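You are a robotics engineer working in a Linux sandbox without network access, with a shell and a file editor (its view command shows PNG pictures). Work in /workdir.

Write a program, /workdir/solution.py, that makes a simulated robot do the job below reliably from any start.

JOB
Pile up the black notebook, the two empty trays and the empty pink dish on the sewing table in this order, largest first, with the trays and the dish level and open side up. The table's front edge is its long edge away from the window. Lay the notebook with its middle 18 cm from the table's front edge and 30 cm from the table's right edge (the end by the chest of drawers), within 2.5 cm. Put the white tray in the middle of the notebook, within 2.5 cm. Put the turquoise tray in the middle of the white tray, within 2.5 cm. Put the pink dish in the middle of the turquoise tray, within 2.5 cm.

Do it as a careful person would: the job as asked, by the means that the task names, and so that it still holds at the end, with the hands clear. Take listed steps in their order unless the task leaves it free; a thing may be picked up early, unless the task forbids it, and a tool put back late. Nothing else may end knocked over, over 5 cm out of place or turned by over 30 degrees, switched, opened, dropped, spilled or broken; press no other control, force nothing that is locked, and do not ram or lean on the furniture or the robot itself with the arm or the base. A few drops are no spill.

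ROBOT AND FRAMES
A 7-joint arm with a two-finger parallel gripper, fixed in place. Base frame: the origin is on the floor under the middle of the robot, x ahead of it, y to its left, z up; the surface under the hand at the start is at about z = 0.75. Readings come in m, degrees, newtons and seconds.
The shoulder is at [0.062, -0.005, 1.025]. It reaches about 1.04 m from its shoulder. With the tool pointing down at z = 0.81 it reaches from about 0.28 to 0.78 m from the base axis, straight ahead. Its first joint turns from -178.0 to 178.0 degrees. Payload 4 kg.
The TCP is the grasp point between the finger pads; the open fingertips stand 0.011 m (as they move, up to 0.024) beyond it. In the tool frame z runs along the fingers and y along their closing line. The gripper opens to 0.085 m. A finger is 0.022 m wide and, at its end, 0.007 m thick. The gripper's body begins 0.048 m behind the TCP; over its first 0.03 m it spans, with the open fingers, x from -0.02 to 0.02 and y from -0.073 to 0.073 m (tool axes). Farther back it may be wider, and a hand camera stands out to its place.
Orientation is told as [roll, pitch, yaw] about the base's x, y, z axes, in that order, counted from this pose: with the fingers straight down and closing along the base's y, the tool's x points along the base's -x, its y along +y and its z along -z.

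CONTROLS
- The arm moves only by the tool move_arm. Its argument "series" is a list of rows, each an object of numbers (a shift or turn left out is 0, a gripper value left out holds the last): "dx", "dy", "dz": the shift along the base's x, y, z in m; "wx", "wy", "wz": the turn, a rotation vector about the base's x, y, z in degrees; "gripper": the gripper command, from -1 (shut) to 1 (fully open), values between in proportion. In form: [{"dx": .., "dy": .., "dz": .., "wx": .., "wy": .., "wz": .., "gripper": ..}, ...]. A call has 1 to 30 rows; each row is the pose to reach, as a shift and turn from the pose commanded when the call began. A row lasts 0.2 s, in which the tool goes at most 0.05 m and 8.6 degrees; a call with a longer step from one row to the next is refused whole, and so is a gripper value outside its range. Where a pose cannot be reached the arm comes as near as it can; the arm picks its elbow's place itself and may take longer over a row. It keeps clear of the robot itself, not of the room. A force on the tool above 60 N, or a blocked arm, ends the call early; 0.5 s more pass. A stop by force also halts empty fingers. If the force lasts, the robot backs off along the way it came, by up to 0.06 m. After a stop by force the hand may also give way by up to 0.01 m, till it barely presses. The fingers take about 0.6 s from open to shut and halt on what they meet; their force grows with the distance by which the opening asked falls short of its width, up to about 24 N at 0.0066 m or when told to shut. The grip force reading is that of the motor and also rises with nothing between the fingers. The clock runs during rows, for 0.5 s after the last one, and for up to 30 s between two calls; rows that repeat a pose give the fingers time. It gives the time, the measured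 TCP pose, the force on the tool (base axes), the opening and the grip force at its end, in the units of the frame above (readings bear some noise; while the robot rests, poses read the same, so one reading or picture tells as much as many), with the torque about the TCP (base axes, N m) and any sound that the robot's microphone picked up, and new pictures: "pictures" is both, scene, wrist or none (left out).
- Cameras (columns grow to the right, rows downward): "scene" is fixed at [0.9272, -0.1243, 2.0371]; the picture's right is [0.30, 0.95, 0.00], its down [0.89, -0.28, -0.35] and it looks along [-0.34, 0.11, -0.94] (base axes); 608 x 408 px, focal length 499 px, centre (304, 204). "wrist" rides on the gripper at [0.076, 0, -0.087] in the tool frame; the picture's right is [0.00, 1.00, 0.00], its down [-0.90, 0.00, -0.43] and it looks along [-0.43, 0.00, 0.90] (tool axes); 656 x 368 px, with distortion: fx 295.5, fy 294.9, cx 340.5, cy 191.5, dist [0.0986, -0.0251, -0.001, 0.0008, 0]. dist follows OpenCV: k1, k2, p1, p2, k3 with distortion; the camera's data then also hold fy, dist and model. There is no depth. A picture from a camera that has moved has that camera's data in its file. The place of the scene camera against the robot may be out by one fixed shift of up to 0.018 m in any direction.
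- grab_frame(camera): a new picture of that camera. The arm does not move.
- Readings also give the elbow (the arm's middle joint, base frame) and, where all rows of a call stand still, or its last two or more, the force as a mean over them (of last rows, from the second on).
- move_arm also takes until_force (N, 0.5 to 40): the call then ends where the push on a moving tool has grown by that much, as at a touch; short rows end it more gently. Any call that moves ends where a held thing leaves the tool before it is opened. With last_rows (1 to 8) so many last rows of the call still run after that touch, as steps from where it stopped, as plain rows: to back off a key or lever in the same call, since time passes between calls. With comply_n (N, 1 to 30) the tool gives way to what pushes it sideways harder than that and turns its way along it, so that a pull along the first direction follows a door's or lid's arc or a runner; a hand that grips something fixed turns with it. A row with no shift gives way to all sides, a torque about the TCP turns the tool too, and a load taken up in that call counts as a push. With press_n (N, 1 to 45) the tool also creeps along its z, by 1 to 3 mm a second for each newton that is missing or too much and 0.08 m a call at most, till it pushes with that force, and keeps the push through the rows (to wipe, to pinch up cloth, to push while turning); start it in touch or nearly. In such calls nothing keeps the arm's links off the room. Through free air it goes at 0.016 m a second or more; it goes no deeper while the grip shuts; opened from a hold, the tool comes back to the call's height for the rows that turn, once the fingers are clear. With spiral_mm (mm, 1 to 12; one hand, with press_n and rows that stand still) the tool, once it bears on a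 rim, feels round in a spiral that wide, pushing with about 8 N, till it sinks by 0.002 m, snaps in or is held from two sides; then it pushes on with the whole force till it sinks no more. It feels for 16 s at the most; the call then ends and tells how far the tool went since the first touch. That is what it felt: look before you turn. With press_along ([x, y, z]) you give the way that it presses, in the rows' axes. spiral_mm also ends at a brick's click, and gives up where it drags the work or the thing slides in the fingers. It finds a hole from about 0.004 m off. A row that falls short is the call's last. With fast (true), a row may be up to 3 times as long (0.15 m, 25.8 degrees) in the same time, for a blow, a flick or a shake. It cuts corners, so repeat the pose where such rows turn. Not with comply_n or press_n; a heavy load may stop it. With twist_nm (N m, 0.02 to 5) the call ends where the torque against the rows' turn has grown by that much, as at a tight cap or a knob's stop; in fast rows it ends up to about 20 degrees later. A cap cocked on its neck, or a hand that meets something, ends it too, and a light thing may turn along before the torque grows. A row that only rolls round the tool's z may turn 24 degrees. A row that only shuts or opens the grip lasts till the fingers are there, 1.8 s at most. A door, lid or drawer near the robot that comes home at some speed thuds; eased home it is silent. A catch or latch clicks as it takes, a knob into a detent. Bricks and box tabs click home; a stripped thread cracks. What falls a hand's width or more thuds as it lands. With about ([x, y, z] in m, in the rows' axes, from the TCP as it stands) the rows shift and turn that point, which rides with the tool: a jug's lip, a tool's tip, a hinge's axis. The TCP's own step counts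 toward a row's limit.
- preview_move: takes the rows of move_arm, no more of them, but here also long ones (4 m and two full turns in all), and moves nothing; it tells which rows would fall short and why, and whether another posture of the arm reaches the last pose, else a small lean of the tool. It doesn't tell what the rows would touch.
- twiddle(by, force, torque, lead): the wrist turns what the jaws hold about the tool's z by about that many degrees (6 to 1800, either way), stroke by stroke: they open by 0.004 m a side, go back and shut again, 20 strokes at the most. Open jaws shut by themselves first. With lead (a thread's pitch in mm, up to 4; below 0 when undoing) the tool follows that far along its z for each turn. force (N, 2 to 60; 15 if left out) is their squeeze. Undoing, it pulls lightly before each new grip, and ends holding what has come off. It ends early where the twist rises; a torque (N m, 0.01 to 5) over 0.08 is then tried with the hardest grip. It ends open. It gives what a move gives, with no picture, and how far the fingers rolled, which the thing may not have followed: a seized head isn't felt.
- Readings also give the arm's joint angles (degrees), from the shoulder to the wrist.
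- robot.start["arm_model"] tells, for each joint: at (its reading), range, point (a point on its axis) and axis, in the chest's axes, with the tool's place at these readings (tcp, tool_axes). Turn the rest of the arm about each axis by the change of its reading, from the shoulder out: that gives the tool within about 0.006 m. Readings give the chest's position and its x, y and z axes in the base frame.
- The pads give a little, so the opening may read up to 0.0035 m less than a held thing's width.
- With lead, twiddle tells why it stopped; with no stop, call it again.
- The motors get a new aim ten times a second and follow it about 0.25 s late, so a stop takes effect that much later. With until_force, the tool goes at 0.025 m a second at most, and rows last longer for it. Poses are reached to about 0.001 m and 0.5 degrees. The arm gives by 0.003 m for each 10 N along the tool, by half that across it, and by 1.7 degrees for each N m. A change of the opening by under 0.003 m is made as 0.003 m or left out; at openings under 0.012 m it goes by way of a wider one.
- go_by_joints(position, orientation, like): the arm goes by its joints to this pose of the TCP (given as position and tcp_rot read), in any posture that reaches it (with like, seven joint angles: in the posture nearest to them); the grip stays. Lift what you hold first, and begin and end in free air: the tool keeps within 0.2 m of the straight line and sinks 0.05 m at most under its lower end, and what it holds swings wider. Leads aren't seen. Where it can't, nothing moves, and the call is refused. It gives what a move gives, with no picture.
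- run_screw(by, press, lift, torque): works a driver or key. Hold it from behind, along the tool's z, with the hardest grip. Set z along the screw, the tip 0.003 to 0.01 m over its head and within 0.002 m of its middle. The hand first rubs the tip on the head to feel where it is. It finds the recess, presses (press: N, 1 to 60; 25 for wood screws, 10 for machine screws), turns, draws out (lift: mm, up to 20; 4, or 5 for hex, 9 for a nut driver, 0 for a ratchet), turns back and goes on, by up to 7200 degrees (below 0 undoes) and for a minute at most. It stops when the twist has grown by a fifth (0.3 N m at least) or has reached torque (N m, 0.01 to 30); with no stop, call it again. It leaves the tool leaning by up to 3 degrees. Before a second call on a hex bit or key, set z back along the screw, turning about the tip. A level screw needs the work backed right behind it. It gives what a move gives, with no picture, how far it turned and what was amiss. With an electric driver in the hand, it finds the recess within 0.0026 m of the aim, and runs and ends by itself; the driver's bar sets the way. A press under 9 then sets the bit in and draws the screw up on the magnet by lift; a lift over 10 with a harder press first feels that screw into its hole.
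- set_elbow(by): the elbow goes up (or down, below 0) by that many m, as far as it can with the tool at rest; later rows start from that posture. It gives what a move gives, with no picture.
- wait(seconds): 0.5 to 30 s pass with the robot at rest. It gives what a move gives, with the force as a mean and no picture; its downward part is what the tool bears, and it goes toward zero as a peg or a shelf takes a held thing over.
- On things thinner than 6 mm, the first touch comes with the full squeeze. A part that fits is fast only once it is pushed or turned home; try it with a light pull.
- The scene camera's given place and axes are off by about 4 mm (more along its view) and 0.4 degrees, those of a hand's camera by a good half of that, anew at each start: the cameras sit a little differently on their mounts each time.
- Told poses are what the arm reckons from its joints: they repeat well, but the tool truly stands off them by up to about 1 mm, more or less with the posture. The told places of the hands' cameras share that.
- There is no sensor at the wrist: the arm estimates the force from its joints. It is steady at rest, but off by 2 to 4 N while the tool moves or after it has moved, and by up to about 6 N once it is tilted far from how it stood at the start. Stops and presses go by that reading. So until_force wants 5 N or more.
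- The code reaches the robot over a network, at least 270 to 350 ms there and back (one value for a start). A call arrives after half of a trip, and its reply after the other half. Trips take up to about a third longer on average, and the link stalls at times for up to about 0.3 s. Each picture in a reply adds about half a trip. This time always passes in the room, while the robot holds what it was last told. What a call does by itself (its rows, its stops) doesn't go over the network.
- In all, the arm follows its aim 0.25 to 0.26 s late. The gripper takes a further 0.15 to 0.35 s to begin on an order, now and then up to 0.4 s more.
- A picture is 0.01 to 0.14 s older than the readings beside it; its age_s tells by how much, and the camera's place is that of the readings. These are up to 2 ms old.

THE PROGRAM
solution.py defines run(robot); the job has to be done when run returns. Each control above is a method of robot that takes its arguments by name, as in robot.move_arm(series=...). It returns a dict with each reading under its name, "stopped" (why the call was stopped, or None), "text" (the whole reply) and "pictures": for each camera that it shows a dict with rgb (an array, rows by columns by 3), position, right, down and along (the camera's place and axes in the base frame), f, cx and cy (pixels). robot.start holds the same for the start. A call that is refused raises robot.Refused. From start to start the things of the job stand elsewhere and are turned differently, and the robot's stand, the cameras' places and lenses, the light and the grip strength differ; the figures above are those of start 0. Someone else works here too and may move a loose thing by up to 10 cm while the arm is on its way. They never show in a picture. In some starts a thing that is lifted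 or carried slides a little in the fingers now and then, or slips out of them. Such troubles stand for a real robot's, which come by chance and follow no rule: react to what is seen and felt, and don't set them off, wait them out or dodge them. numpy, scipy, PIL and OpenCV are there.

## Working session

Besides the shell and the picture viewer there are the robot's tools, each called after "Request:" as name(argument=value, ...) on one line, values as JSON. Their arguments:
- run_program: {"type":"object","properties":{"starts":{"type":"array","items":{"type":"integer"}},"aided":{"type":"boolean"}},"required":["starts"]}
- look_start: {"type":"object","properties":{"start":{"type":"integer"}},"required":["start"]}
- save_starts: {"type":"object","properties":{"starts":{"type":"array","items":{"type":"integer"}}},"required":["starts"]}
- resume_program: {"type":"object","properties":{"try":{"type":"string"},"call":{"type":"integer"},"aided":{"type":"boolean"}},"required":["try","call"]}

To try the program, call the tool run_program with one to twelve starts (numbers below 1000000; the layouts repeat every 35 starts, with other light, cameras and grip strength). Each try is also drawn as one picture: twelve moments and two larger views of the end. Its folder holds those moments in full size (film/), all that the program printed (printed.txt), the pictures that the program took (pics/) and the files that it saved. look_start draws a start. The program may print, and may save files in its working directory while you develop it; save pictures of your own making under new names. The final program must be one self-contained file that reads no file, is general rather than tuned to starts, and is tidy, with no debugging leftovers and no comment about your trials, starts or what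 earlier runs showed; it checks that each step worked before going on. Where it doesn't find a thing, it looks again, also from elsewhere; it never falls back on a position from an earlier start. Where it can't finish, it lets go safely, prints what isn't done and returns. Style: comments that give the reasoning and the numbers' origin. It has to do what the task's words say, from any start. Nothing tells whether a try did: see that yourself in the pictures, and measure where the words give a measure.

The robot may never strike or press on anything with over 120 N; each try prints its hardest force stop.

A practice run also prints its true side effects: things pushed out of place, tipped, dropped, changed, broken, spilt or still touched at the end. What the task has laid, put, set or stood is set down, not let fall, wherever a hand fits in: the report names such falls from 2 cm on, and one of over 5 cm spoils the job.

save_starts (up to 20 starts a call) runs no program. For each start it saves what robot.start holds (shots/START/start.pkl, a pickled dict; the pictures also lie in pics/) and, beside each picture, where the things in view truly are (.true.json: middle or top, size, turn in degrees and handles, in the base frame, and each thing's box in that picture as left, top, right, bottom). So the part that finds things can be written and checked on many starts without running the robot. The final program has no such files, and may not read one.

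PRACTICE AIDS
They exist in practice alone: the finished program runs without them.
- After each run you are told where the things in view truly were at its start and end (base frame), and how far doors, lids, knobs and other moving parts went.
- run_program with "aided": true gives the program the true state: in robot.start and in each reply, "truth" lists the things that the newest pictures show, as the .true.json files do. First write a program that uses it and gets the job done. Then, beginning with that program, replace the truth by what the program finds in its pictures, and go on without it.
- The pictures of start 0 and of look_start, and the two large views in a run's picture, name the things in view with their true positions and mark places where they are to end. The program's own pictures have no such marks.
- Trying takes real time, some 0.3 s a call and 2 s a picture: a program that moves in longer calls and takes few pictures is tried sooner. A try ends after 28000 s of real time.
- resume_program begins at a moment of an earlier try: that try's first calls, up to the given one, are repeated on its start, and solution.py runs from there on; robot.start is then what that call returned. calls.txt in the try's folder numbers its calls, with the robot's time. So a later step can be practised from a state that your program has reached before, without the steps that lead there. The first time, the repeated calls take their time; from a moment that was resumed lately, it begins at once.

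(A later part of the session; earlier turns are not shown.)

View /workdir/runs/033_start2051/film.png

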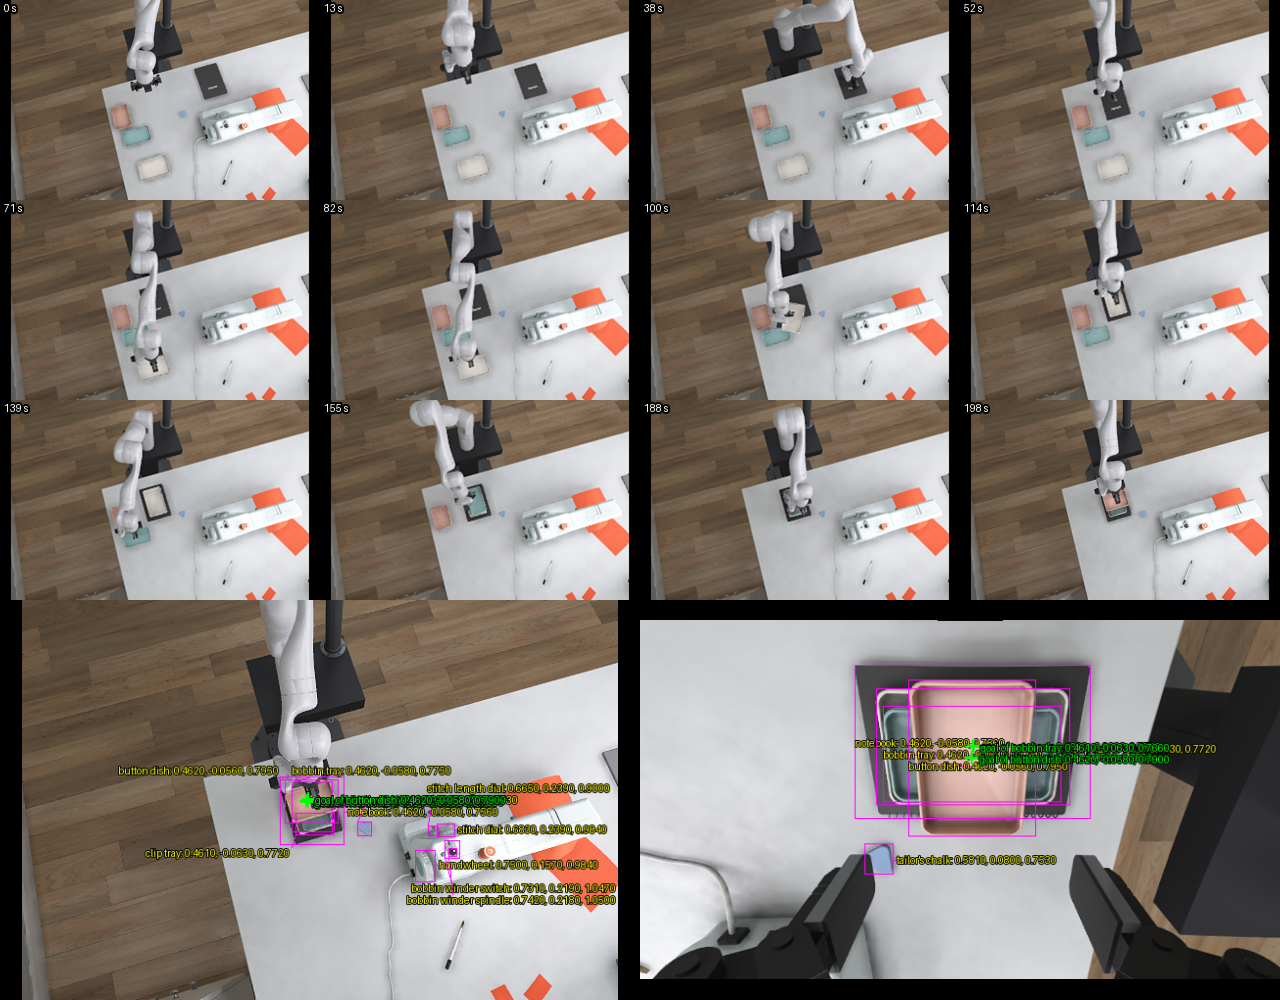

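Request:
run_program(starts=[2054,2055,2056,2057,2058,2059,2060,2061,2062,2063,2064,7007])

```text
start 2054: the program ran to its end; ended at 161 s after 95 calls; force stops 0; side effects: none; picture: runs/034_start2054/film.png
truly, at the start (base frame, m): notebook middle [0.389, 0.071, 0.756], turned -90.0 degrees; clip tray middle [0.788, -0.094, 0.759], turned -90.0 degrees; bobbin tray middle [0.611, -0.063, 0.758], turned -90.0 degrees; clip tray top [0.788, -0.094, 0.753], turned -90.0 degrees; button dish middle [0.347, -0.266, 0.762], turned -90.0 degrees; stitch dial middle [0.633, 0.239, 0.984], turned to 0.0 degrees (shut 0.0, open 120.0); stitch length dial middle [0.615, 0.239, 0.9], turned to 60.0 degrees (shut 0.0, open 120.0); tailor's chalk middle [0.531, 0.08, 0.753], turned -90.0 degrees; handwheel middle [0.7, 0.157, 0.984], turned to 0.0 degrees (shut 0.0, open 360.0); bobbin winder switch middle [0.681, 0.219, 1.047], slid to 0.0 (shut 0.0, open 0.007); bobbin winder spindle middle [0.692, 0.218, 1.05], turned to 0.0 degrees (shut 0.0, open 360.0); power switch middle [0.65, 0.166, 0.796], turned to 24.0 degrees (shut 0.0, open 24.0); spool of thread middle [0.718, 0.288, 1.066], turned -90.0 degrees; sewing machine middle [0.657, 0.387, 0.92], turned -90.0 degrees
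truly, at the end (base frame, m): notebook middle [0.415, -0.061, 0.756], turned -90.0 degrees; clip tray middle [0.416, -0.07, 0.772], turned 0.0 degrees; bobbin tray middle [0.417, -0.063, 0.775], turned 0.0 degrees; clip tray top [0.416, -0.07, 0.766], turned 0.0 degrees; button dish middle [0.418, -0.061, 0.795], turned -180.0 degrees; tailor's chalk middle [0.531, 0.08, 0.753], turned -90.0 degrees; handwheel middle [0.7, 0.157, 0.984], turned to 0.0 degrees (shut 0.0, open 360.0); stitch length dial middle [0.615, 0.239, 0.9], turned to 60.0 degrees (shut 0.0, open 120.0); power switch middle [0.65, 0.166, 0.796], turned to 24.0 degrees (shut 0.0, open 24.0); stitch dial middle [0.633, 0.239, 0.984], turned to 0.0 degrees (shut 0.0, open 120.0); bobbin winder switch middle [0.681, 0.219, 1.047], slid to 0.0 (shut 0.0, open 0.007); bobbin winder spindle middle [0.692, 0.218, 1.05], turned to 0.0 degrees (shut 0.0, open 360.0)
truly, parts that move: stitch dial turns from 0 (shut) to 120 (open) degrees: 0 at the start, 0 to 0 on the way, 0 at the end; stitch length dial turns from 0 (shut) to 120 (open) degrees: 60 at the start, 60 to 60 on the way, 60 at the end; handwheel turns from 0 (shut) to 360 (open) degrees: 0 at the start, 0 to 0 on the way, 0 at the end; bobbin winder switch slides from 0 (shut) to 7 (open) mm: 0 at the start, 0 to 0 on the way, 0 at the end; bobbin winder spindle turns from 0 (shut) to 360 (open) degrees: 0 at the start, 0 to 0 on the way, 0 at the end; power switch turns from 0 (shut) to 24 (open) degrees: 24 at the start, 24 to 24 on the way, 24 at the end
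The pile is done.

start 2055: the program ran to its end; ended at 151 s after 96 calls; force stops 0; side effects: none; picture: runs/034_start2055/film.png
truly, at the start (base frame, m): notebook middle [0.428, 0.207, 0.756], turned -90.0 degrees; clip tray middle [0.788, -0.093, 0.759], turned -90.0 degrees; bobbin tray middle [0.657, -0.223, 0.758], turned -90.0 degrees; clip tray top [0.788, -0.093, 0.753], turned -90.0 degrees; button dish middle [0.468, -0.249, 0.762], turned -90.0 degrees; tailor's chalk middle [0.531, 0.08, 0.753], turned -90.0 degrees; handwheel middle [0.7, 0.157, 0.984], turned to 0.0 degrees (shut 0.0, open 360.0); power switch middle [0.65, 0.166, 0.796], turned to 24.0 degrees (shut 0.0, open 24.0); stitch length dial middle [0.615, 0.239, 0.9], turned to 60.0 degrees (shut 0.0, open 120.0); stitch dial middle [0.633, 0.239, 0.984], turned to 0.0 degrees (shut 0.0, open 120.0); bobbin winder switch middle [0.681, 0.219, 1.047], slid to 0.0 (shut 0.0, open 0.007); bobbin winder spindle middle [0.692, 0.218, 1.05], turned to 0.0 degrees (shut 0.0, open 360.0)
truly, at the end (base frame, m): notebook middle [0.416, -0.061, 0.756], turned -90.0 degrees; clip tray middle [0.415, -0.07, 0.772], turned 0.0 degrees; bobbin tray middle [0.416, -0.064, 0.775], turned 1.0 degrees; clip tray top [0.415, -0.07, 0.766], turned 0.0 degrees; button dish middle [0.414, -0.063, 0.795], turned -180.0 degrees; tailor's chalk middle [0.531, 0.08, 0.753], turned -90.0 degrees; handwheel middle [0.7, 0.157, 0.984], turned to 0.0 degrees (shut 0.0, open 360.0); stitch length dial middle [0.615, 0.239, 0.9], turned to 60.0 degrees (shut 0.0, open 120.0); stitch dial middle [0.633, 0.239, 0.984], turned to 0.0 degrees (shut 0.0, open 120.0); bobbin winder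 switch middle [0.681, 0.219, 1.047], slid to 0.0 (shut 0.0, open 0.007); bobbin winder spindle middle [0.692, 0.218, 1.05], turned to 0.0 degrees (shut 0.0, open 360.0)
truly, parts that move: handwheel turns from 0 (shut) to 360 (open) degrees: 0 at the start, 0 to 0 on the way, 0 at the end; power switch turns from 0 (shut) to 24 (open) degrees: 24 at the start, 24 to 24 on the way, 24 at the end; stitch length dial turns from 0 (shut) to 120 (open) degrees: 60 at the start, 60 to 60 on the way, 60 at the end; stitch dial turns from 0 (shut) to 120 (open) degrees: 0 at the start, 0 to 0 on the way, 0 at the end; bobbin winder switch slides from 0 (shut) to 7 (open) mm: 0 at the start, 0 to 0 on the way, 0 at the end; bobbin winder spindle turns from 0 (shut) to 360 (open) degrees: 0 at the start, 0 to 0 on the way, 0 at the end; accessory drawer slides from 0 (shut) to 56 (open) mm: 0 at the start, 0 to 0 on the way, 0 at the end
The pile is done.

start 2056: the program ran to its end; ended at 167 s after 106 calls; force stops 0; side effects: none; picture: runs/034_start2056/film.png
truly, at the start (base frame, m): notebook middle [0.53, 0.406, 0.756], turned -90.0 degrees; front of the sewing table top [0.455, 0.6, 0.75], turned -90.0 degrees; clip tray middle [0.82, -0.115, 0.759], turned -90.0 degrees; bobbin tray middle [0.692, -0.142, 0.758], turned -90.0 degrees; clip tray top [0.82, -0.115, 0.753], turned -90.0 degrees; button dish middle [0.533, -0.175, 0.762], turned -90.0 degrees; stitch dial middle [0.733, 0.339, 0.984], turned to 0.0 degrees (shut 0.0, open 120.0); stitch length dial middle [0.715, 0.339, 0.9], turned to 60.0 degrees (shut 0.0, open 120.0); handwheel middle [0.8, 0.257, 0.984], turned to 0.0 degrees (shut 0.0, open 360.0); tailor's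 chalk middle [0.631, 0.18, 0.753], turned -90.0 degrees; power switch middle [0.75, 0.266, 0.796], turned to 24.0 degrees (shut 0.0, open 24.0); sewing machine middle [0.757, 0.487, 0.92], turned -90.0 degrees
truly, at the end (base frame, m): notebook middle [0.512, 0.039, 0.756], turned -90.0 degrees; front of the sewing table top [0.455, 0.6, 0.75], turned -90.0 degrees; clip tray middle [0.512, 0.029, 0.772], turned 1.0 degrees; bobbin tray middle [0.511, 0.036, 0.775], turned 1.0 degrees; clip tray top [0.512, 0.029, 0.766], turned 1.0 degrees; button dish middle [0.511, 0.039, 0.795], turned -179.0 degrees; tailor's chalk middle [0.631, 0.18, 0.753], turned -90.0 degrees; handwheel middle [0.8, 0.257, 0.984], turned to 0.0 degrees (shut 0.0, open 360.0); stitch length dial middle [0.715, 0.339, 0.9], turned to 60.0 degrees (shut 0.0, open 120.0); power switch middle [0.75, 0.266, 0.796], turned to 24.0 degrees (shut 0.0, open 24.0); stitch dial middle [0.733, 0.339, 0.984], turned to 0.0 degrees (shut 0.0, open 120.0)
truly, parts that move: stitch dial turns from 0 (shut) to 120 (open) degrees: 0 at the start, 0 to 0 on the way, 0 at the end; stitch length dial turns from 0 (shut) to 120 (open) degrees: 60 at the start, 60 to 60 on the way, 60 at the end; handwheel turns from 0 (shut) to 360 (open) degrees: 0 at the start, 0 to 0 on the way, 0 at the end; power switch turns from 0 (shut) to 24 (open) degrees: 24 at the start, 24 to 24 on the way, 24 at the end; accessory drawer slides from 0 (shut) to 56 (open) mm: 0 at the start, 0 to 0 on the way, 0 at the end; bobbin cover catch slides from 0 (shut) to 4 (open) mm: -0 at the start, -0 to -0 on the way, -0 at the end
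The turquoise tray slipped out of the fingers.
The pile is done.

start 2057: the program ran to its end; ended at 152 s after 97 calls; force stops 0; side effects: none; picture: runs/034_start2057/film.png
truly, at the start (base frame, m): notebook middle [0.394, 0.371, 0.756], turned -90.0 degrees; clip tray middle [0.619, -0.01, 0.759], turned -90.0 degrees; bobbin tray middle [0.635, -0.228, 0.758], turned -90.0 degrees; clip tray top [0.619, -0.01, 0.753], turned -90.0 degrees; button dish middle [0.305, -0.208, 0.762], turned -90.0 degrees
truly, at the end (base frame, m): notebook middle [0.415, -0.009, 0.756], turned -90.0 degrees; clip tray middle [0.416, -0.018, 0.772], turned 0.0 degrees; bobbin tray middle [0.416, -0.013, 0.775], turned 0.0 degrees; clip tray top [0.416, -0.018, 0.766], turned 0.0 degrees; button dish middle [0.416, -0.01, 0.795], turned 180.0 degrees; tailor's chalk middle [0.531, 0.13, 0.753], turned -90.0 degrees; handwheel middle [0.7, 0.207, 0.984], turned to 0.0 degrees (shut 0.0, open 360.0); stitch length dial middle [0.615, 0.289, 0.9], turned to 60.0 degrees (shut 0.0, open 120.0); power switch middle [0.65, 0.216, 0.796], turned to 24.0 degrees (shut 0.0, open 24.0); stitch dial middle [0.633, 0.289, 0.984], turned to 0.0 degrees (shut 0.0, open 120.0); bobbin winder switch middle [0.681, 0.269, 1.047], slid to 0.0 (shut 0.0, open 0.007); bobbin winder spindle middle [0.692, 0.268, 1.05], turned to 0.0 degrees (shut 0.0, open 360.0)
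truly, parts that move: handwheel turns from 0 (shut) to 360 (open) degrees: 0 at the start, 0 to 0 on the way, 0 at the end; bobbin winder switch slides from 0 (shut) to 7 (open) mm: 0 at the start, 0 to 0 on the way, 0 at the end; stitch dial turns from 0 (shut) to 120 (open) degrees: 0 at the start, 0 to 0 on the way, 0 at the end; bobbin winder spindle turns from 0 (shut) to 360 (open) degrees: 0 at the start, 0 to 0 on the way, 0 at the end; stitch length dial turns from 0 (shut) to 120 (open) degrees: 60 at the start, 60 to 60 on the way, 60 at the end; power switch turns from 0 (shut) to 24 (open) degrees: 24 at the start, 24 to 24 on the way, 24 at the end; accessory drawer slides from 0 (shut) to 56 (open) mm: 0 at the start, 0 to 0 on the way, 0 at the end; bobbin cover catch slides from 0 (shut) to 4 (open) mm: -0 at the start, -0 to -0 on the way, -0 at the end
The pile is done.

start 2058: the program ran to its end; ended at 176 s after 106 calls; force stops 0; side effects: none; picture: runs/034_start2058/film.png
truly, at the start (base frame, m): notebook middle [0.434, 0.374, 0.756], turned -90.0 degrees; front of the sewing table top [0.405, 0.5, 0.75], turned -90.0 degrees; clip tray middle [0.666, 0.027, 0.759], turned -90.0 degrees; bobbin tray middle [0.704, -0.201, 0.758], turned -90.0 degrees; clip tray top [0.666, 0.027, 0.753], turned -90.0 degrees; button dish middle [0.401, -0.247, 0.762], turned -90.0 degrees; stitch dial middle [0.683, 0.239, 0.984], turned to 0.0 degrees (shut 0.0, open 120.0); stitch length dial middle [0.665, 0.239, 0.9], turned to 60.0 degrees (shut 0.0, open 120.0); bobbin winder switch middle [0.731, 0.219, 1.047], slid to 0.0 (shut 0.0, open 0.007); bobbin winder spindle middle [0.742, 0.218, 1.05], turned to 0.0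 degrees (shut 0.0, open 360.0); handwheel middle [0.75, 0.157, 0.984], turned to 0.0 degrees (shut 0.0, open 360.0); sewing machine middle [0.707, 0.387, 0.92], turned -90.0 degrees; spool of thread middle [0.768, 0.288, 1.066], turned -90.0 degrees; tailor's chalk middle [0.581, 0.08, 0.753], turned -90.0 degrees; accessory drawer middle [0.636, 0.483, 0.778], slid to 0.0 (shut 0.0, open 0.056); presser foot middle [0.755, 0.501, 0.852], slid to 0.001 (shut 0.0, open 0.009)
truly, at the end (base frame, m): notebook middle [0.463, -0.058, 0.756], turned -90.0 degrees; front of the sewing table top [0.405, 0.5, 0.75], turned -90.0 degrees; clip tray middle [0.465, -0.062, 0.772], turned 1.0 degrees; bobbin tray middle [0.465, -0.059, 0.775], turned 1.0 degrees; clip tray top [0.465, -0.062, 0.766], turned 1.0 degrees; button dish middle [0.466, -0.057, 0.795], turned -180.0 degrees; tailor's chalk middle [0.581, 0.08, 0.753], turned -90.0 degrees; handwheel middle [0.75, 0.157, 0.984], turned to 0.0 degrees (shut 0.0, open 360.0); stitch length dial middle [0.665, 0.239, 0.9], turned to 60.0 degrees (shut 0.0, open 120.0); stitch dial middle [0.683, 0.239, 0.984], turned to 0.0 degrees (shut 0.0, open 120.0); bobbin winder switch middle [0.731, 0.219, 1.047], slid to 0.0 (shut 0.0, open 0.007); bobbin winder spindle middle [0.742, 0.218, 1.05], turned to 0.0 degrees (shut 0.0, open 360.0)
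truly, parts that move: stitch dial turns from 0 (shut) to 120 (open) degrees: 0 at the start, 0 to 0 on the way, 0 at the end; stitch length dial turns from 0 (shut) to 120 (open) degrees: 60 at the start, 60 to 60 on the way, 60 at the end; bobbin winder switch slides from 0 (shut) to 7 (open) mm: 0 at the start, 0 to 0 on the way, 0 at the end; bobbin winder spindle turns from 0 (shut) to 360 (open) degrees: 0 at the start, 0 to 0 on the way, 0 at the end; handwheel turns from 0 (shut) to 360 (open) degrees: 0 at the start, 0 to 0 on the way, 0 at the end; accessory drawer slides from 0 (shut) to 56 (open) mm: 0 at the start, 0 to 0 on the way, 0 at the end; presser foot slides from 0 (shut) to 9 (open) mm: 1 at the start, 1 to 1 on the way, 1 at the end; speed slider slides from 0 (shut) to 42 (open) mm: 0 at the start, 0 to 0 on the way, 0 at the end
The pile is done.

start 2059: the program ran to its end; ended at 170 s after 104 calls; force stops 0; side effects: none; picture: runs/034_start2059/film.png
truly, at the start (base frame, m): notebook middle [0.423, 0.392, 0.756], turned -90.0 degrees; front of the sewing table top [0.405, 0.6, 0.75], turned -90.0 degrees; clip tray middle [0.812, -0.012, 0.759], turned -90.0 degrees; bobbin tray middle [0.694, -0.041, 0.758], turned -90.0 degrees; clip tray top [0.812, -0.012, 0.753], turned -90.0 degrees; button dish middle [0.448, -0.132, 0.762], turned -90.0 degrees; stitch dial middle [0.683, 0.339, 0.984], turned to 0.0 degrees (shut 0.0, open 120.0); stitch length dial middle [0.665, 0.339, 0.9], turned to 60.0 degrees (shut 0.0, open 120.0); bobbin winder switch middle [0.731, 0.319, 1.047], slid to 0.0 (shut 0.0, open 0.007); handwheel middle [0.75, 0.257, 0.984], turned to 0.0 degrees (shut 0.0, open 360.0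); bobbin winder spindle middle [0.742, 0.318, 1.05], turned to 0.0 degrees (shut 0.0, open 360.0); tailor's chalk middle [0.581, 0.18, 0.753], turned -90.0 degrees; power switch middle [0.7, 0.266, 0.796], turned to 24.0 degrees (shut 0.0, open 24.0); spool of thread middle [0.768, 0.388, 1.066], turned -90.0 degrees; sewing machine middle [0.707, 0.487, 0.92], turned -90.0 degrees; speed slider middle [0.703, 0.506, 1.004], slid to 0.0 (shut 0.0, open 0.042)
truly, at the end (base frame, m): notebook middle [0.463, 0.041, 0.756], turned -90.0 degrees; front of the sewing table top [0.405, 0.6, 0.75], turned -90.0 degrees; clip tray middle [0.462, 0.034, 0.772], turned 180.0 degrees; bobbin tray middle [0.462, 0.038, 0.775], turned 0.0 degrees; clip tray top [0.462, 0.034, 0.766], turned 180.0 degrees; button dish middle [0.463, 0.039, 0.795], turned 179.0 degrees; tailor's chalk middle [0.581, 0.18, 0.753], turned -90.0 degrees; handwheel middle [0.75, 0.257, 0.984], turned to 0.0 degrees (shut 0.0, open 360.0); stitch length dial middle [0.665, 0.339, 0.9], turned to 60.0 degrees (shut 0.0, open 120.0); stitch dial middle [0.683, 0.339, 0.984], turned to 0.0 degrees (shut 0.0, open 120.0); bobbin winder switch middle [0.731, 0.319, 1.047], slid to 0.0 (shut 0.0, open 0.007); bobbin winder spindle middle [0.742, 0.318, 1.05], turned to 0.0 degrees (shut 0.0, open 360.0)
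truly, parts that move: stitch dial turns from 0 (shut) to 120 (open) degrees: 0 at the start, 0 to 0 on the way, 0 at the end; stitch length dial turns from 0 (shut) to 120 (open) degrees: 60 at the start, 60 to 60 on the way, 60 at the end; bobbin winder switch slides from 0 (shut) to 7 (open) mm: 0 at the start, 0 to 0 on the way, 0 at the end; handwheel turns from 0 (shut) to 360 (open) degrees: 0 at the start, 0 to 0 on the way, 0 at the end; bobbin winder spindle turns from 0 (shut) to 360 (open) degrees: 0 at the start, 0 to 0 on the way, 0 at the end; power switch turns from 0 (shut) to 24 (open) degrees: 24 at the start, 24 to 24 on the way, 24 at the end; speed slider slides from 0 (shut) to 42 (open) mm: 0 at the start, 0 to 0 on the way, 0 at the end; accessory drawer slides from 0 (shut) to 56 (open) mm: 0 at the start, 0 to 0 on the way, 0 at the end
The pile is done.

start 2060: the program ran to its end; ended at 147 s after 102 calls; force stops 0; side effects: none; picture: runs/034_start2060/film.png
truly, at the start (base frame, m): notebook middle [0.432, 0.211, 0.756], turned -90.0 degrees; clip tray middle [0.832, 0.009, 0.759], turned -90.0 degrees; bobbin tray middle [0.72, -0.129, 0.758], turned -90.0 degrees; clip tray top [0.832, 0.009, 0.753], turned -90.0 degrees; button dish middle [0.354, -0.173, 0.762], turned -90.0 degrees
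truly, at the end (base frame, m): notebook middle [0.464, 0.04, 0.756], turned -90.0 degrees; clip tray middle [0.465, 0.035, 0.772], turned 0.0 degrees; bobbin tray middle [0.465, 0.042, 0.775], turned 0.0 degrees; clip tray top [0.465, 0.035, 0.766], turned 0.0 degrees; button dish middle [0.465, 0.043, 0.795], turned 180.0 degrees; tailor's chalk middle [0.581, 0.18, 0.753], turned -90.0 degrees; handwheel middle [0.75, 0.257, 0.984], turned to 0.0 degrees (shut 0.0, open 360.0); stitch length dial middle [0.665, 0.339, 0.9], turned to 60.0 degrees (shut 0.0, open 120.0); power switch middle [0.7, 0.266, 0.796], turned to 24.0 degrees (shut 0.0, open 24.0); stitch dial middle [0.683, 0.339, 0.984], turned to 0.0 degrees (shut 0.0, open 120.0); bobbin winder switch middle [0.731, 0.319, 1.047], slid to 0.0 (shut 0.0, open 0.007); bobbin winder spindle middle [0.742, 0.318, 1.05], turned to 0.0 degrees (shut 0.0, open 360.0)
truly, parts that move: stitch dial turns from 0 (shut) to 120 (open) degrees: 0 at the start, 0 to 0 on the way, 0 at the end; bobbin winder switch slides from 0 (shut) to 7 (open) mm: 0 at the start, 0 to 0 on the way, 0 at the end; bobbin winder spindle turns from 0 (shut) to 360 (open) degrees: 0 at the start, 0 to 0 on the way, 0 at the end; handwheel turns from 0 (shut) to 360 (open) degrees: 0 at the start, 0 to 0 on the way, 0 at the end; stitch length dial turns from 0 (shut) to 120 (open) degrees: 60 at the start, 60 to 60 on the way, 60 at the end; power switch turns from 0 (shut) to 24 (open) degrees: 24 at the start, 24 to 24 on the way, 24 at the end; accessory drawer slides from 0 (shut) to 56 (open) mm: 0 at the start, 0 to 0 on the way, 0 at the end
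The pile is done.

start 2061: the program ran to its end; ended at 164 s after 97 calls; force stops 0; side effects: none; picture: runs/034_start2061/film.png
truly, at the start (base frame, m): notebook middle [0.477, 0.234, 0.756], turned -90.0 degrees; front of the sewing table top [0.405, 0.5, 0.75], turned -90.0 degrees; clip tray middle [0.85, -0.119, 0.759], turned -90.0 degrees; bobbin tray middle [0.717, -0.298, 0.758], turned -90.0 degrees; clip tray top [0.85, -0.119, 0.753], turned -90.0 degrees; button dish middle [0.488, -0.278, 0.762], turned -90.0 degrees; stitch dial middle [0.683, 0.239, 0.984], turned to 0.0 degrees (shut 0.0, open 120.0); stitch length dial middle [0.665, 0.239, 0.9], turned to 60.0 degrees (shut 0.0, open 120.0); bobbin winder switch middle [0.731, 0.219, 1.047], slid to 0.0 (shut 0.0, open 0.007); handwheel middle [0.75, 0.157, 0.984], turned to 0.0 degrees (shut 0.0, open 360.0); bobbin winder spindle middle [0.742, 0.218, 1.05], turned to 0.0 degrees (shut 0.0, open 360.0); tailor's chalk middle [0.581, 0.08, 0.753], turned -90.0 degrees; power switch middle [0.7, 0.166, 0.796], turned to 24.0 degrees (shut 0.0, open 24.0); spool of thread middle [0.768, 0.288, 1.066], turned -90.0 degrees; sewing machine middle [0.707, 0.387, 0.92], turned -90.0 degrees
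truly, at the end (base frame, m): notebook middle [0.454, -0.064, 0.756], turned -90.0 degrees; front of the sewing table top [0.405, 0.5, 0.75], turned -90.0 degrees; clip tray middle [0.455, -0.072, 0.772], turned 0.0 degrees; bobbin tray middle [0.456, -0.065, 0.775], turned 0.0 degrees; clip tray top [0.455, -0.072, 0.766], turned 0.0 degrees; button dish middle [0.456, -0.065, 0.795], turned -180.0 degrees; tailor's chalk middle [0.581, 0.08, 0.753], turned -90.0 degrees; handwheel middle [0.75, 0.157, 0.984], turned to 0.0 degrees (shut 0.0, open 360.0); power switch middle [0.7, 0.166, 0.796], turned to 24.0 degrees (shut 0.0, open 24.0); stitch length dial middle [0.665, 0.239, 0.9], turned to 60.0 degrees (shut 0.0, open 120.0); stitch dial middle [0.683, 0.239, 0.984], turned to 0.0 degrees (shut 0.0, open 120.0); bobbin winder switch middle [0.731, 0.219, 1.047], slid to 0.0 (shut 0.0, open 0.007); bobbin winder spindle middle [0.742, 0.218, 1.05], turned to 0.0 degrees (shut 0.0, open 360.0)
truly, parts that move: stitch dial turns from 0 (shut) to 120 (open) degrees: 0 at the start, 0 to 0 on the way, 0 at the end; stitch length dial turns from 0 (shut) to 120 (open) degrees: 60 at the start, 60 to 60 on the way, 60 at the end; bobbin winder switch slides from 0 (shut) to 7 (open) mm: 0 at the start, 0 to 0 on the way, 0 at the end; handwheel turns from 0 (shut) to 360 (open) degrees: 0 at the start, 0 to 0 on the way, 0 at the end; bobbin winder spindle turns from 0 (shut) to 360 (open) degrees: 0 at the start, 0 to 0 on the way, 0 at the end; power switch turns from 0 (shut) to 24 (open) degrees: 24 at the start, 24 to 24 on the way, 24 at the end; speed slider slides from 0 (shut) to 42 (open) mm: 0 at the start, 0 to 0 on the way, 0 at the end; accessory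 drawer slides from 0 (shut) to 56 (open) mm: 0 at the start, 0 to 0 on the way, 0 at the end
The pile is done.

start 2062: the program ran to its end; ended at 161 s after 102 calls; force stops 0; side effects: none; picture: runs/034_start2062/film.png
truly, at the start (base frame, m): notebook middle [0.442, 0.407, 0.756], turned -90.0 degrees; front of the sewing table top [0.405, 0.55, 0.75], turned -90.0 degrees; clip tray middle [0.678, 0.098, 0.759], turned -90.0 degrees; bobbin tray middle [0.723, -0.081, 0.758], turned -90.0 degrees; clip tray top [0.678, 0.098, 0.753], turned -90.0 degrees; button dish middle [0.423, -0.199, 0.762], turned -90.0 degrees; tailor's chalk middle [0.581, 0.13, 0.753], turned -90.0 degrees
truly, at the end (base frame, m): notebook middle [0.465, -0.009, 0.756], turned -91.0 degrees; front of the sewing table top [0.405, 0.55, 0.75], turned -90.0 degrees; clip tray middle [0.465, -0.017, 0.772], turned -1.0 degrees; bobbin tray middle [0.466, -0.011, 0.775], turned 0.0 degrees; clip tray top [0.465, -0.017, 0.766], turned -1.0 degrees; button dish middle [0.463, -0.01, 0.795], turned 180.0 degrees; tailor's chalk middle [0.581, 0.13, 0.753], turned -90.0 degrees; handwheel middle [0.75, 0.207, 0.984], turned to 0.0 degrees (shut 0.0, open 360.0); stitch length dial middle [0.665, 0.289, 0.9], turned to 60.0 degrees (shut 0.0, open 120.0); stitch dial middle [0.683, 0.289, 0.984], turned to 0.0 degrees (shut 0.0, open 120.0); bobbin winder switch middle [0.731, 0.269, 1.047], slid to 0.0 (shut 0.0, open 0.007)
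truly, parts that move: stitch dial turns from 0 (shut) to 120 (open) degrees: 0 at the start, 0 to 0 on the way, 0 at the end; bobbin winder switch slides from 0 (shut) to 7 (open) mm: 0 at the start, 0 to 0 on the way, 0 at the end; stitch length dial turns from 0 (shut) to 120 (open) degrees: 60 at the start, 60 to 60 on the way, 60 at the end; handwheel turns from 0 (shut) to 360 (open) degrees: 0 at the start, 0 to 0 on the way, 0 at the end; power switch turns from 0 (shut) to 24 (open) degrees: 24 at the start, 24 to 24 on the way, 24 at the end; accessory drawer slides from 0 (shut) to 56 (open) mm: 0 at the start, 0 to 0 on the way, 0 at the end; bobbin cover turns from 0 (shut) to 150 (open) degrees: -0 at the start, -0 to -0 on the way, -0 at the end
The pile is done.

start 2063: the program ran to its end; ended at 171 s after 100 calls; force stops 0; side effects: none; picture: runs/034_start2063/film.png
truly, at the start (base frame, m): notebook middle [0.454, 0.448, 0.756], turned -90.0 degrees; front of the sewing table top [0.405, 0.6, 0.75], turned -90.0 degrees; clip tray middle [0.656, 0.077, 0.759], turned -90.0 degrees; bobbin tray middle [0.692, -0.106, 0.758], turned -90.0 degrees; clip tray top [0.656, 0.077, 0.753], turned -90.0 degrees; button dish middle [0.426, -0.136, 0.762], turned -90.0 degrees; tailor's chalk middle [0.581, 0.18, 0.753], turned -90.0 degrees; handwheel middle [0.75, 0.257, 0.984], turned to 0.0 degrees (shut 0.0, open 360.0); stitch dial middle [0.683, 0.339, 0.984], turned to 0.0 degrees (shut 0.0, open 120.0); bobbin winder switch middle [0.731, 0.319, 1.047], slid to 0.0 (shut 0.0, open 0.007); power switch middle [0.7, 0.266, 0.796], turned to 24.0 degrees (shut 0.0, open 24.0); bobbin winder spindle middle [0.742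, 0.318, 1.05], turned to 0.0 degrees (shut 0.0, open 360.0); stitch length dial middle [0.665, 0.339, 0.9], turned to 60.0 degrees (shut 0.0, open 120.0)
truly, at the end (base frame, m): notebook middle [0.466, 0.04, 0.756], turned -90.0 degrees; front of the sewing table top [0.405, 0.6, 0.75], turned -90.0 degrees; clip tray middle [0.467, 0.032, 0.772], turned 1.0 degrees; bobbin tray middle [0.467, 0.037, 0.775], turned 1.0 degrees; clip tray top [0.467, 0.032, 0.766], turned 1.0 degrees; button dish middle [0.465, 0.039, 0.795], turned -179.0 degrees; tailor's chalk middle [0.581, 0.18, 0.753], turned -90.0 degrees; handwheel middle [0.75, 0.257, 0.984], turned to 0.0 degrees (shut 0.0, open 360.0); stitch length dial middle [0.665, 0.339, 0.9], turned to 60.0 degrees (shut 0.0, open 120.0); stitch dial middle [0.683, 0.339, 0.984], turned to 0.0 degrees (shut 0.0, open 120.0); bobbin winder switch middle [0.731, 0.319, 1.047], slid to 0.0 (shut 0.0, open 0.007); bobbin winder spindle middle [0.742, 0.318, 1.05], turned to 0.0 degrees (shut 0.0, open 360.0)
truly, parts that move: handwheel turns from 0 (shut) to 360 (open) degrees: 0 at the start, 0 to 0 on the way, 0 at the end; stitch dial turns from 0 (shut) to 120 (open) degrees: 0 at the start, 0 to 0 on the way, 0 at the end; bobbin winder switch slides from 0 (shut) to 7 (open) mm: 0 at the start, 0 to 0 on the way, 0 at the end; power switch turns from 0 (shut) to 24 (open) degrees: 24 at the start, 24 to 24 on the way, 24 at the end; bobbin winder spindle turns from 0 (shut) to 360 (open) degrees: 0 at the start, 0 to 0 on the way, 0 at the end; stitch length dial turns from 0 (shut) to 120 (open) degrees: 60 at the start, 60 to 60 on the way, 60 at the end; speed slider slides from 0 (shut) to 42 (open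) mm: 0 at the start, 0 to 0 on the way, 0 at the end; accessory drawer slides from 0 (shut) to 56 (open) mm: 0 at the start, 0 to 0 on the way, 0 at the end
The pile is done.

start 2064: the program ran to its end; ended at 176 s after 109 calls; force stops 0; side effects: none; picture: runs/034_start2064/film.png
truly, at the start (base frame, m): notebook middle [0.449, 0.499, 0.756], turned -90.0 degrees; front of the sewing table top [0.455, 0.55, 0.75], turned -90.0 degrees; clip tray middle [0.735, 0.049, 0.759], turned -90.0 degrees; bobbin tray middle [0.703, -0.134, 0.758], turned -90.0 degrees; clip tray top [0.735, 0.049, 0.753], turned -90.0 degrees; button dish middle [0.564, -0.234, 0.762], turned -90.0 degrees; stitch length dial middle [0.715, 0.289, 0.9], turned to 60.0 degrees (shut 0.0, open 120.0); stitch dial middle [0.733, 0.289, 0.984], turned to 0.0 degrees (shut 0.0, open 120.0); bobbin winder switch middle [0.781, 0.269, 1.047], slid to 0.0 (shut 0.0, open 0.007); tailor's chalk middle [0.631, 0.13, 0.753], turned -90.0 degrees; sewing machine middle [0.757, 0.437, 0.92], turned -90.0 degrees; bobbin winder spindle middle [0.792, 0.268, 1.05], turned to 0.0 degrees (shut 0.0, open 360.0); accessory drawer middle [0.686, 0.533, 0.778], slid to 0.0 (shut 0.0, open 0.056); handwheel middle [0.8, 0.207, 0.984], turned to 0.0 degrees (shut 0.0, open 360.0); spool of thread middle [0.818, 0.338, 1.066], turned -90.0 degrees
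truly, at the end (base frame, m): notebook middle [0.513, -0.01, 0.756], turned -88.0 degrees; front of the sewing table top [0.455, 0.55, 0.75], turned -90.0 degrees; clip tray middle [0.514, -0.015, 0.772], turned 2.0 degrees; bobbin tray middle [0.515, -0.01, 0.775], turned 2.0 degrees; clip tray top [0.514, -0.015, 0.766], turned 2.0 degrees; button dish middle [0.515, -0.009, 0.795], turned -178.0 degrees; tailor's chalk middle [0.631, 0.13, 0.753], turned -90.0 degrees; handwheel middle [0.8, 0.207, 0.984], turned to 0.0 degrees (shut 0.0, open 360.0); stitch length dial middle [0.715, 0.289, 0.9], turned to 60.0 degrees (shut 0.0, open 120.0); stitch dial middle [0.733, 0.289, 0.984], turned to 0.0 degrees (shut 0.0, open 120.0); bobbin winder switch middle [0.781, 0.269, 1.047], slid to 0.0 (shut 0.0, open 0.007); bobbin winder spindle middle [0.792, 0.268, 1.05], turned to 0.0 degrees (shut 0.0, open 360.0)
truly, parts that move: stitch length dial turns from 0 (shut) to 120 (open) degrees: 60 at the start, 60 to 60 on the way, 60 at the end; stitch dial turns from 0 (shut) to 120 (open) degrees: 0 at the start, 0 to 0 on the way, 0 at the end; bobbin winder switch slides from 0 (shut) to 7 (open) mm: 0 at the start, 0 to 0 on the way, 0 at the end; bobbin winder spindle turns from 0 (shut) to 360 (open) degrees: 0 at the start, 0 to 0 on the way, 0 at the end; accessory drawer slides from 0 (shut) to 56 (open) mm: 0 at the start, 0 to 0 on the way, 0 at the end; handwheel turns from 0 (shut) to 360 (open) degrees: 0 at the start, 0 to 0 on the way, 0 at the end; power switch turns from 0 (shut) to 24 (open) degrees: 24 at the start, 24 to 24 on the way, 24 at the end
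The pile is done.

start 7007: the program ran to its end; ended at 157 s after 97 calls; force stops 0; side effects: none; picture: runs/034_start7007/film.png
truly, at the start (base frame, m): notebook middle [0.475, 0.386, 0.756], turned -90.0 degrees; front of the sewing table top [0.405, 0.6, 0.75], turned -90.0 degrees; clip tray middle [0.669, 0.15, 0.759], turned -90.0 degrees; bobbin tray middle [0.656, -0.161, 0.758], turned -90.0 degrees; clip tray top [0.669, 0.15, 0.753], turned -90.0 degrees; button dish middle [0.452, -0.141, 0.762], turned -90.0 degrees; stitch dial middle [0.683, 0.339, 0.984], turned to 0.0 degrees (shut 0.0, open 120.0); stitch length dial middle [0.665, 0.339, 0.9], turned to 60.0 degrees (shut 0.0, open 120.0); bobbin winder switch middle [0.731, 0.319, 1.047], slid to 0.0 (shut 0.0, open 0.007); handwheel middle [0.75, 0.257, 0.984], turned to 0.0 degrees (shut 0.0, open 360.0); tailor's chalk middle [0.581, 0.18, 0.753], turned -90.0 degrees; power switch middle [0.7, 0.266, 0.796], turned to 24.0 degrees (shut 0.0, open 24.0); speed slider middle [0.703, 0.506, 1.004], slid to 0.0 (shut 0.0, open 0.042); sewing machine middle [0.707, 0.487, 0.92], turned -90.0 degrees; bobbin cover catch middle [0.722, 0.563, 0.833], slid to -0.0 (shut 0.0, open 0.004); accessory drawer middle [0.636, 0.583, 0.778], slid to 0.0 (shut 0.0, open 0.056)
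truly, at the end (base frame, m): notebook middle [0.463, 0.039, 0.756], turned -90.0 degrees; front of the sewing table top [0.405, 0.6, 0.75], turned -90.0 degrees; clip tray middle [0.465, 0.031, 0.772], turned 0.0 degrees; bobbin tray middle [0.465, 0.035, 0.775], turned 0.0 degrees; clip tray top [0.465, 0.031, 0.766], turned 0.0 degrees; button dish middle [0.466, 0.037, 0.795], turned 180.0 degrees; tailor's chalk middle [0.581, 0.18, 0.753], turned -90.0 degrees; handwheel middle [0.75, 0.257, 0.984], turned to 0.0 degrees (shut 0.0, open 360.0); power switch middle [0.7, 0.266, 0.796], turned to 24.0 degrees (shut 0.0, open 24.0); stitch length dial middle [0.665, 0.339, 0.9], turned to 60.0 degrees (shut 0.0, open 120.0); stitch dial middle [0.683, 0.339, 0.984], turned to 0.0 degrees (shut 0.0, open 120.0); bobbin winder switch middle [0.731, 0.319, 1.047], slid to 0.0 (shut 0.0, open 0.007)
truly, parts that move: stitch dial turns from 0 (shut) to 120 (open) degrees: 0 at the start, 0 to 0 on the way, 0 at the end; stitch length dial turns from 0 (shut) to 120 (open) degrees: 60 at the start, 60 to 60 on the way, 60 at the end; bobbin winder switch slides from 0 (shut) to 7 (open) mm: 0 at the start, 0 to 0 on the way, 0 at the end; handwheel turns from 0 (shut) to 360 (open) degrees: 0 at the start, 0 to 0 on the way, 0 at the end; power switch turns from 0 (shut) to 24 (open) degrees: 24 at the start, 24 to 24 on the way, 24 at the end; speed slider slides from 0 (shut) to 42 (open) mm: 0 at the start, 0 to 0 on the way, 0 at the end; bobbin cover catch slides from 0 (shut) to 4 (open) mm: -0 at the start, -0 to -0 on the way, -0 at the end; accessory drawer slides from 0 (shut) to 56 (open) mm: 0 at the start, 0 to 0 on the way, 0 at the end
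The pile is done.
```

```bash
cd /workdir && cmp solution.py dev/final.py && echo "solution.py is the final build" && grep -nE "open\(|truth|pickle|imwrite|\.save\(|start [0-9]|trial" solution.py; grep -H "slipped\|Stopped" runs/03[34]_*/printed.txt; grep -l "The pile is done" runs/03[34]_*/printed.txt | wc -l
```

```text
solution.py is the final build
runs/033_start2046/printed.txt:The white tray slipped out of the fingers.
runs/033_start2049/printed.txt:The white tray slipped out of the fingers.
runs/033_start2050/printed.txt:The white tray slipped out of the fingers.
runs/033_start2051/printed.txt:The white tray slipped out of the fingers.
runs/033_start2051/printed.txt:The turquoise tray slipped out of the fingers.
runs/034_start2056/printed.txt:The turquoise tray slipped out of the fingers.
24
```

View /workdir/runs/034_start7007/film.png

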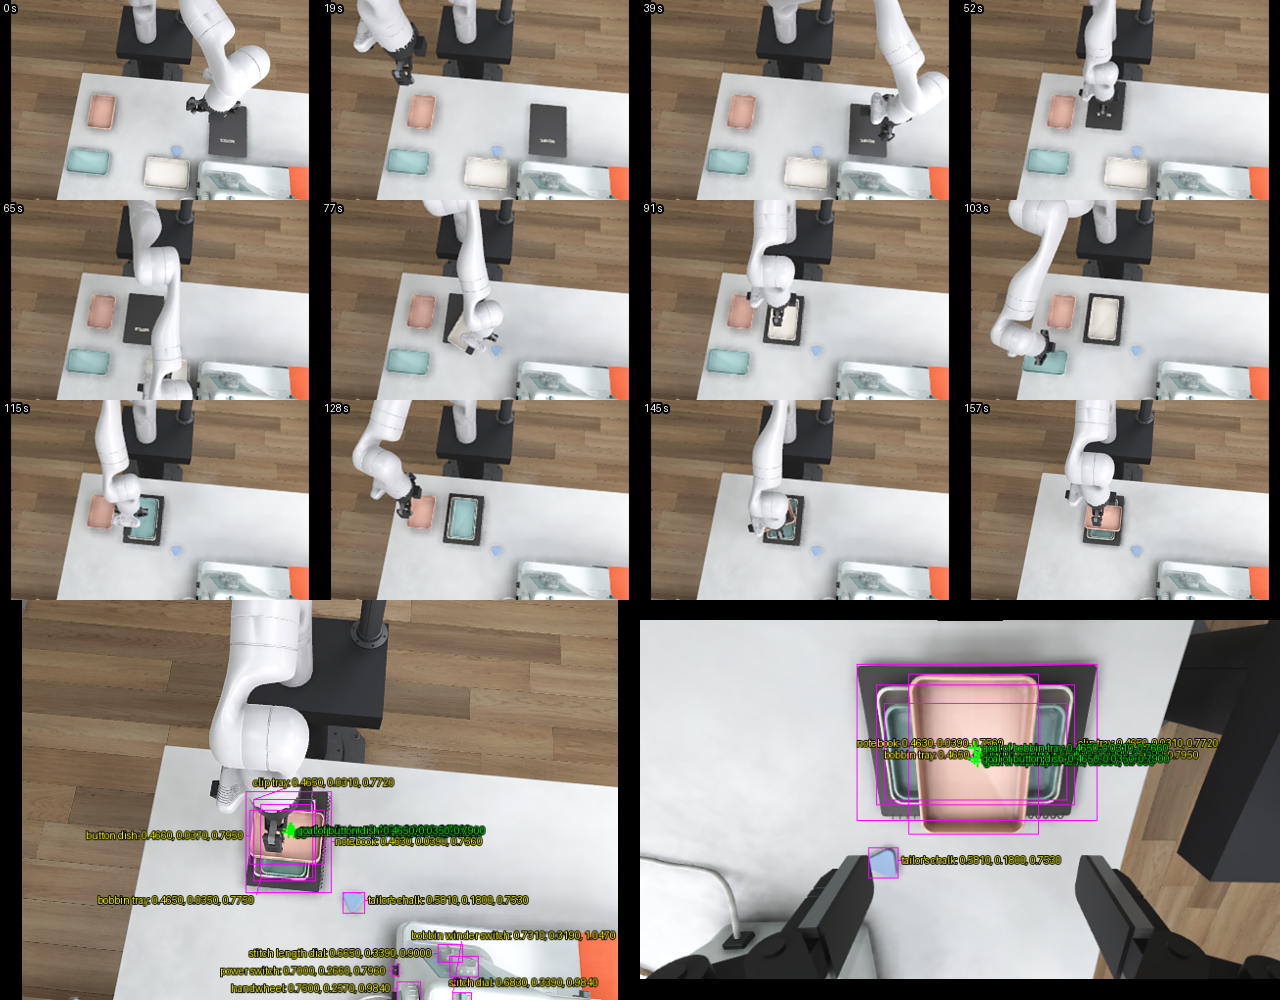

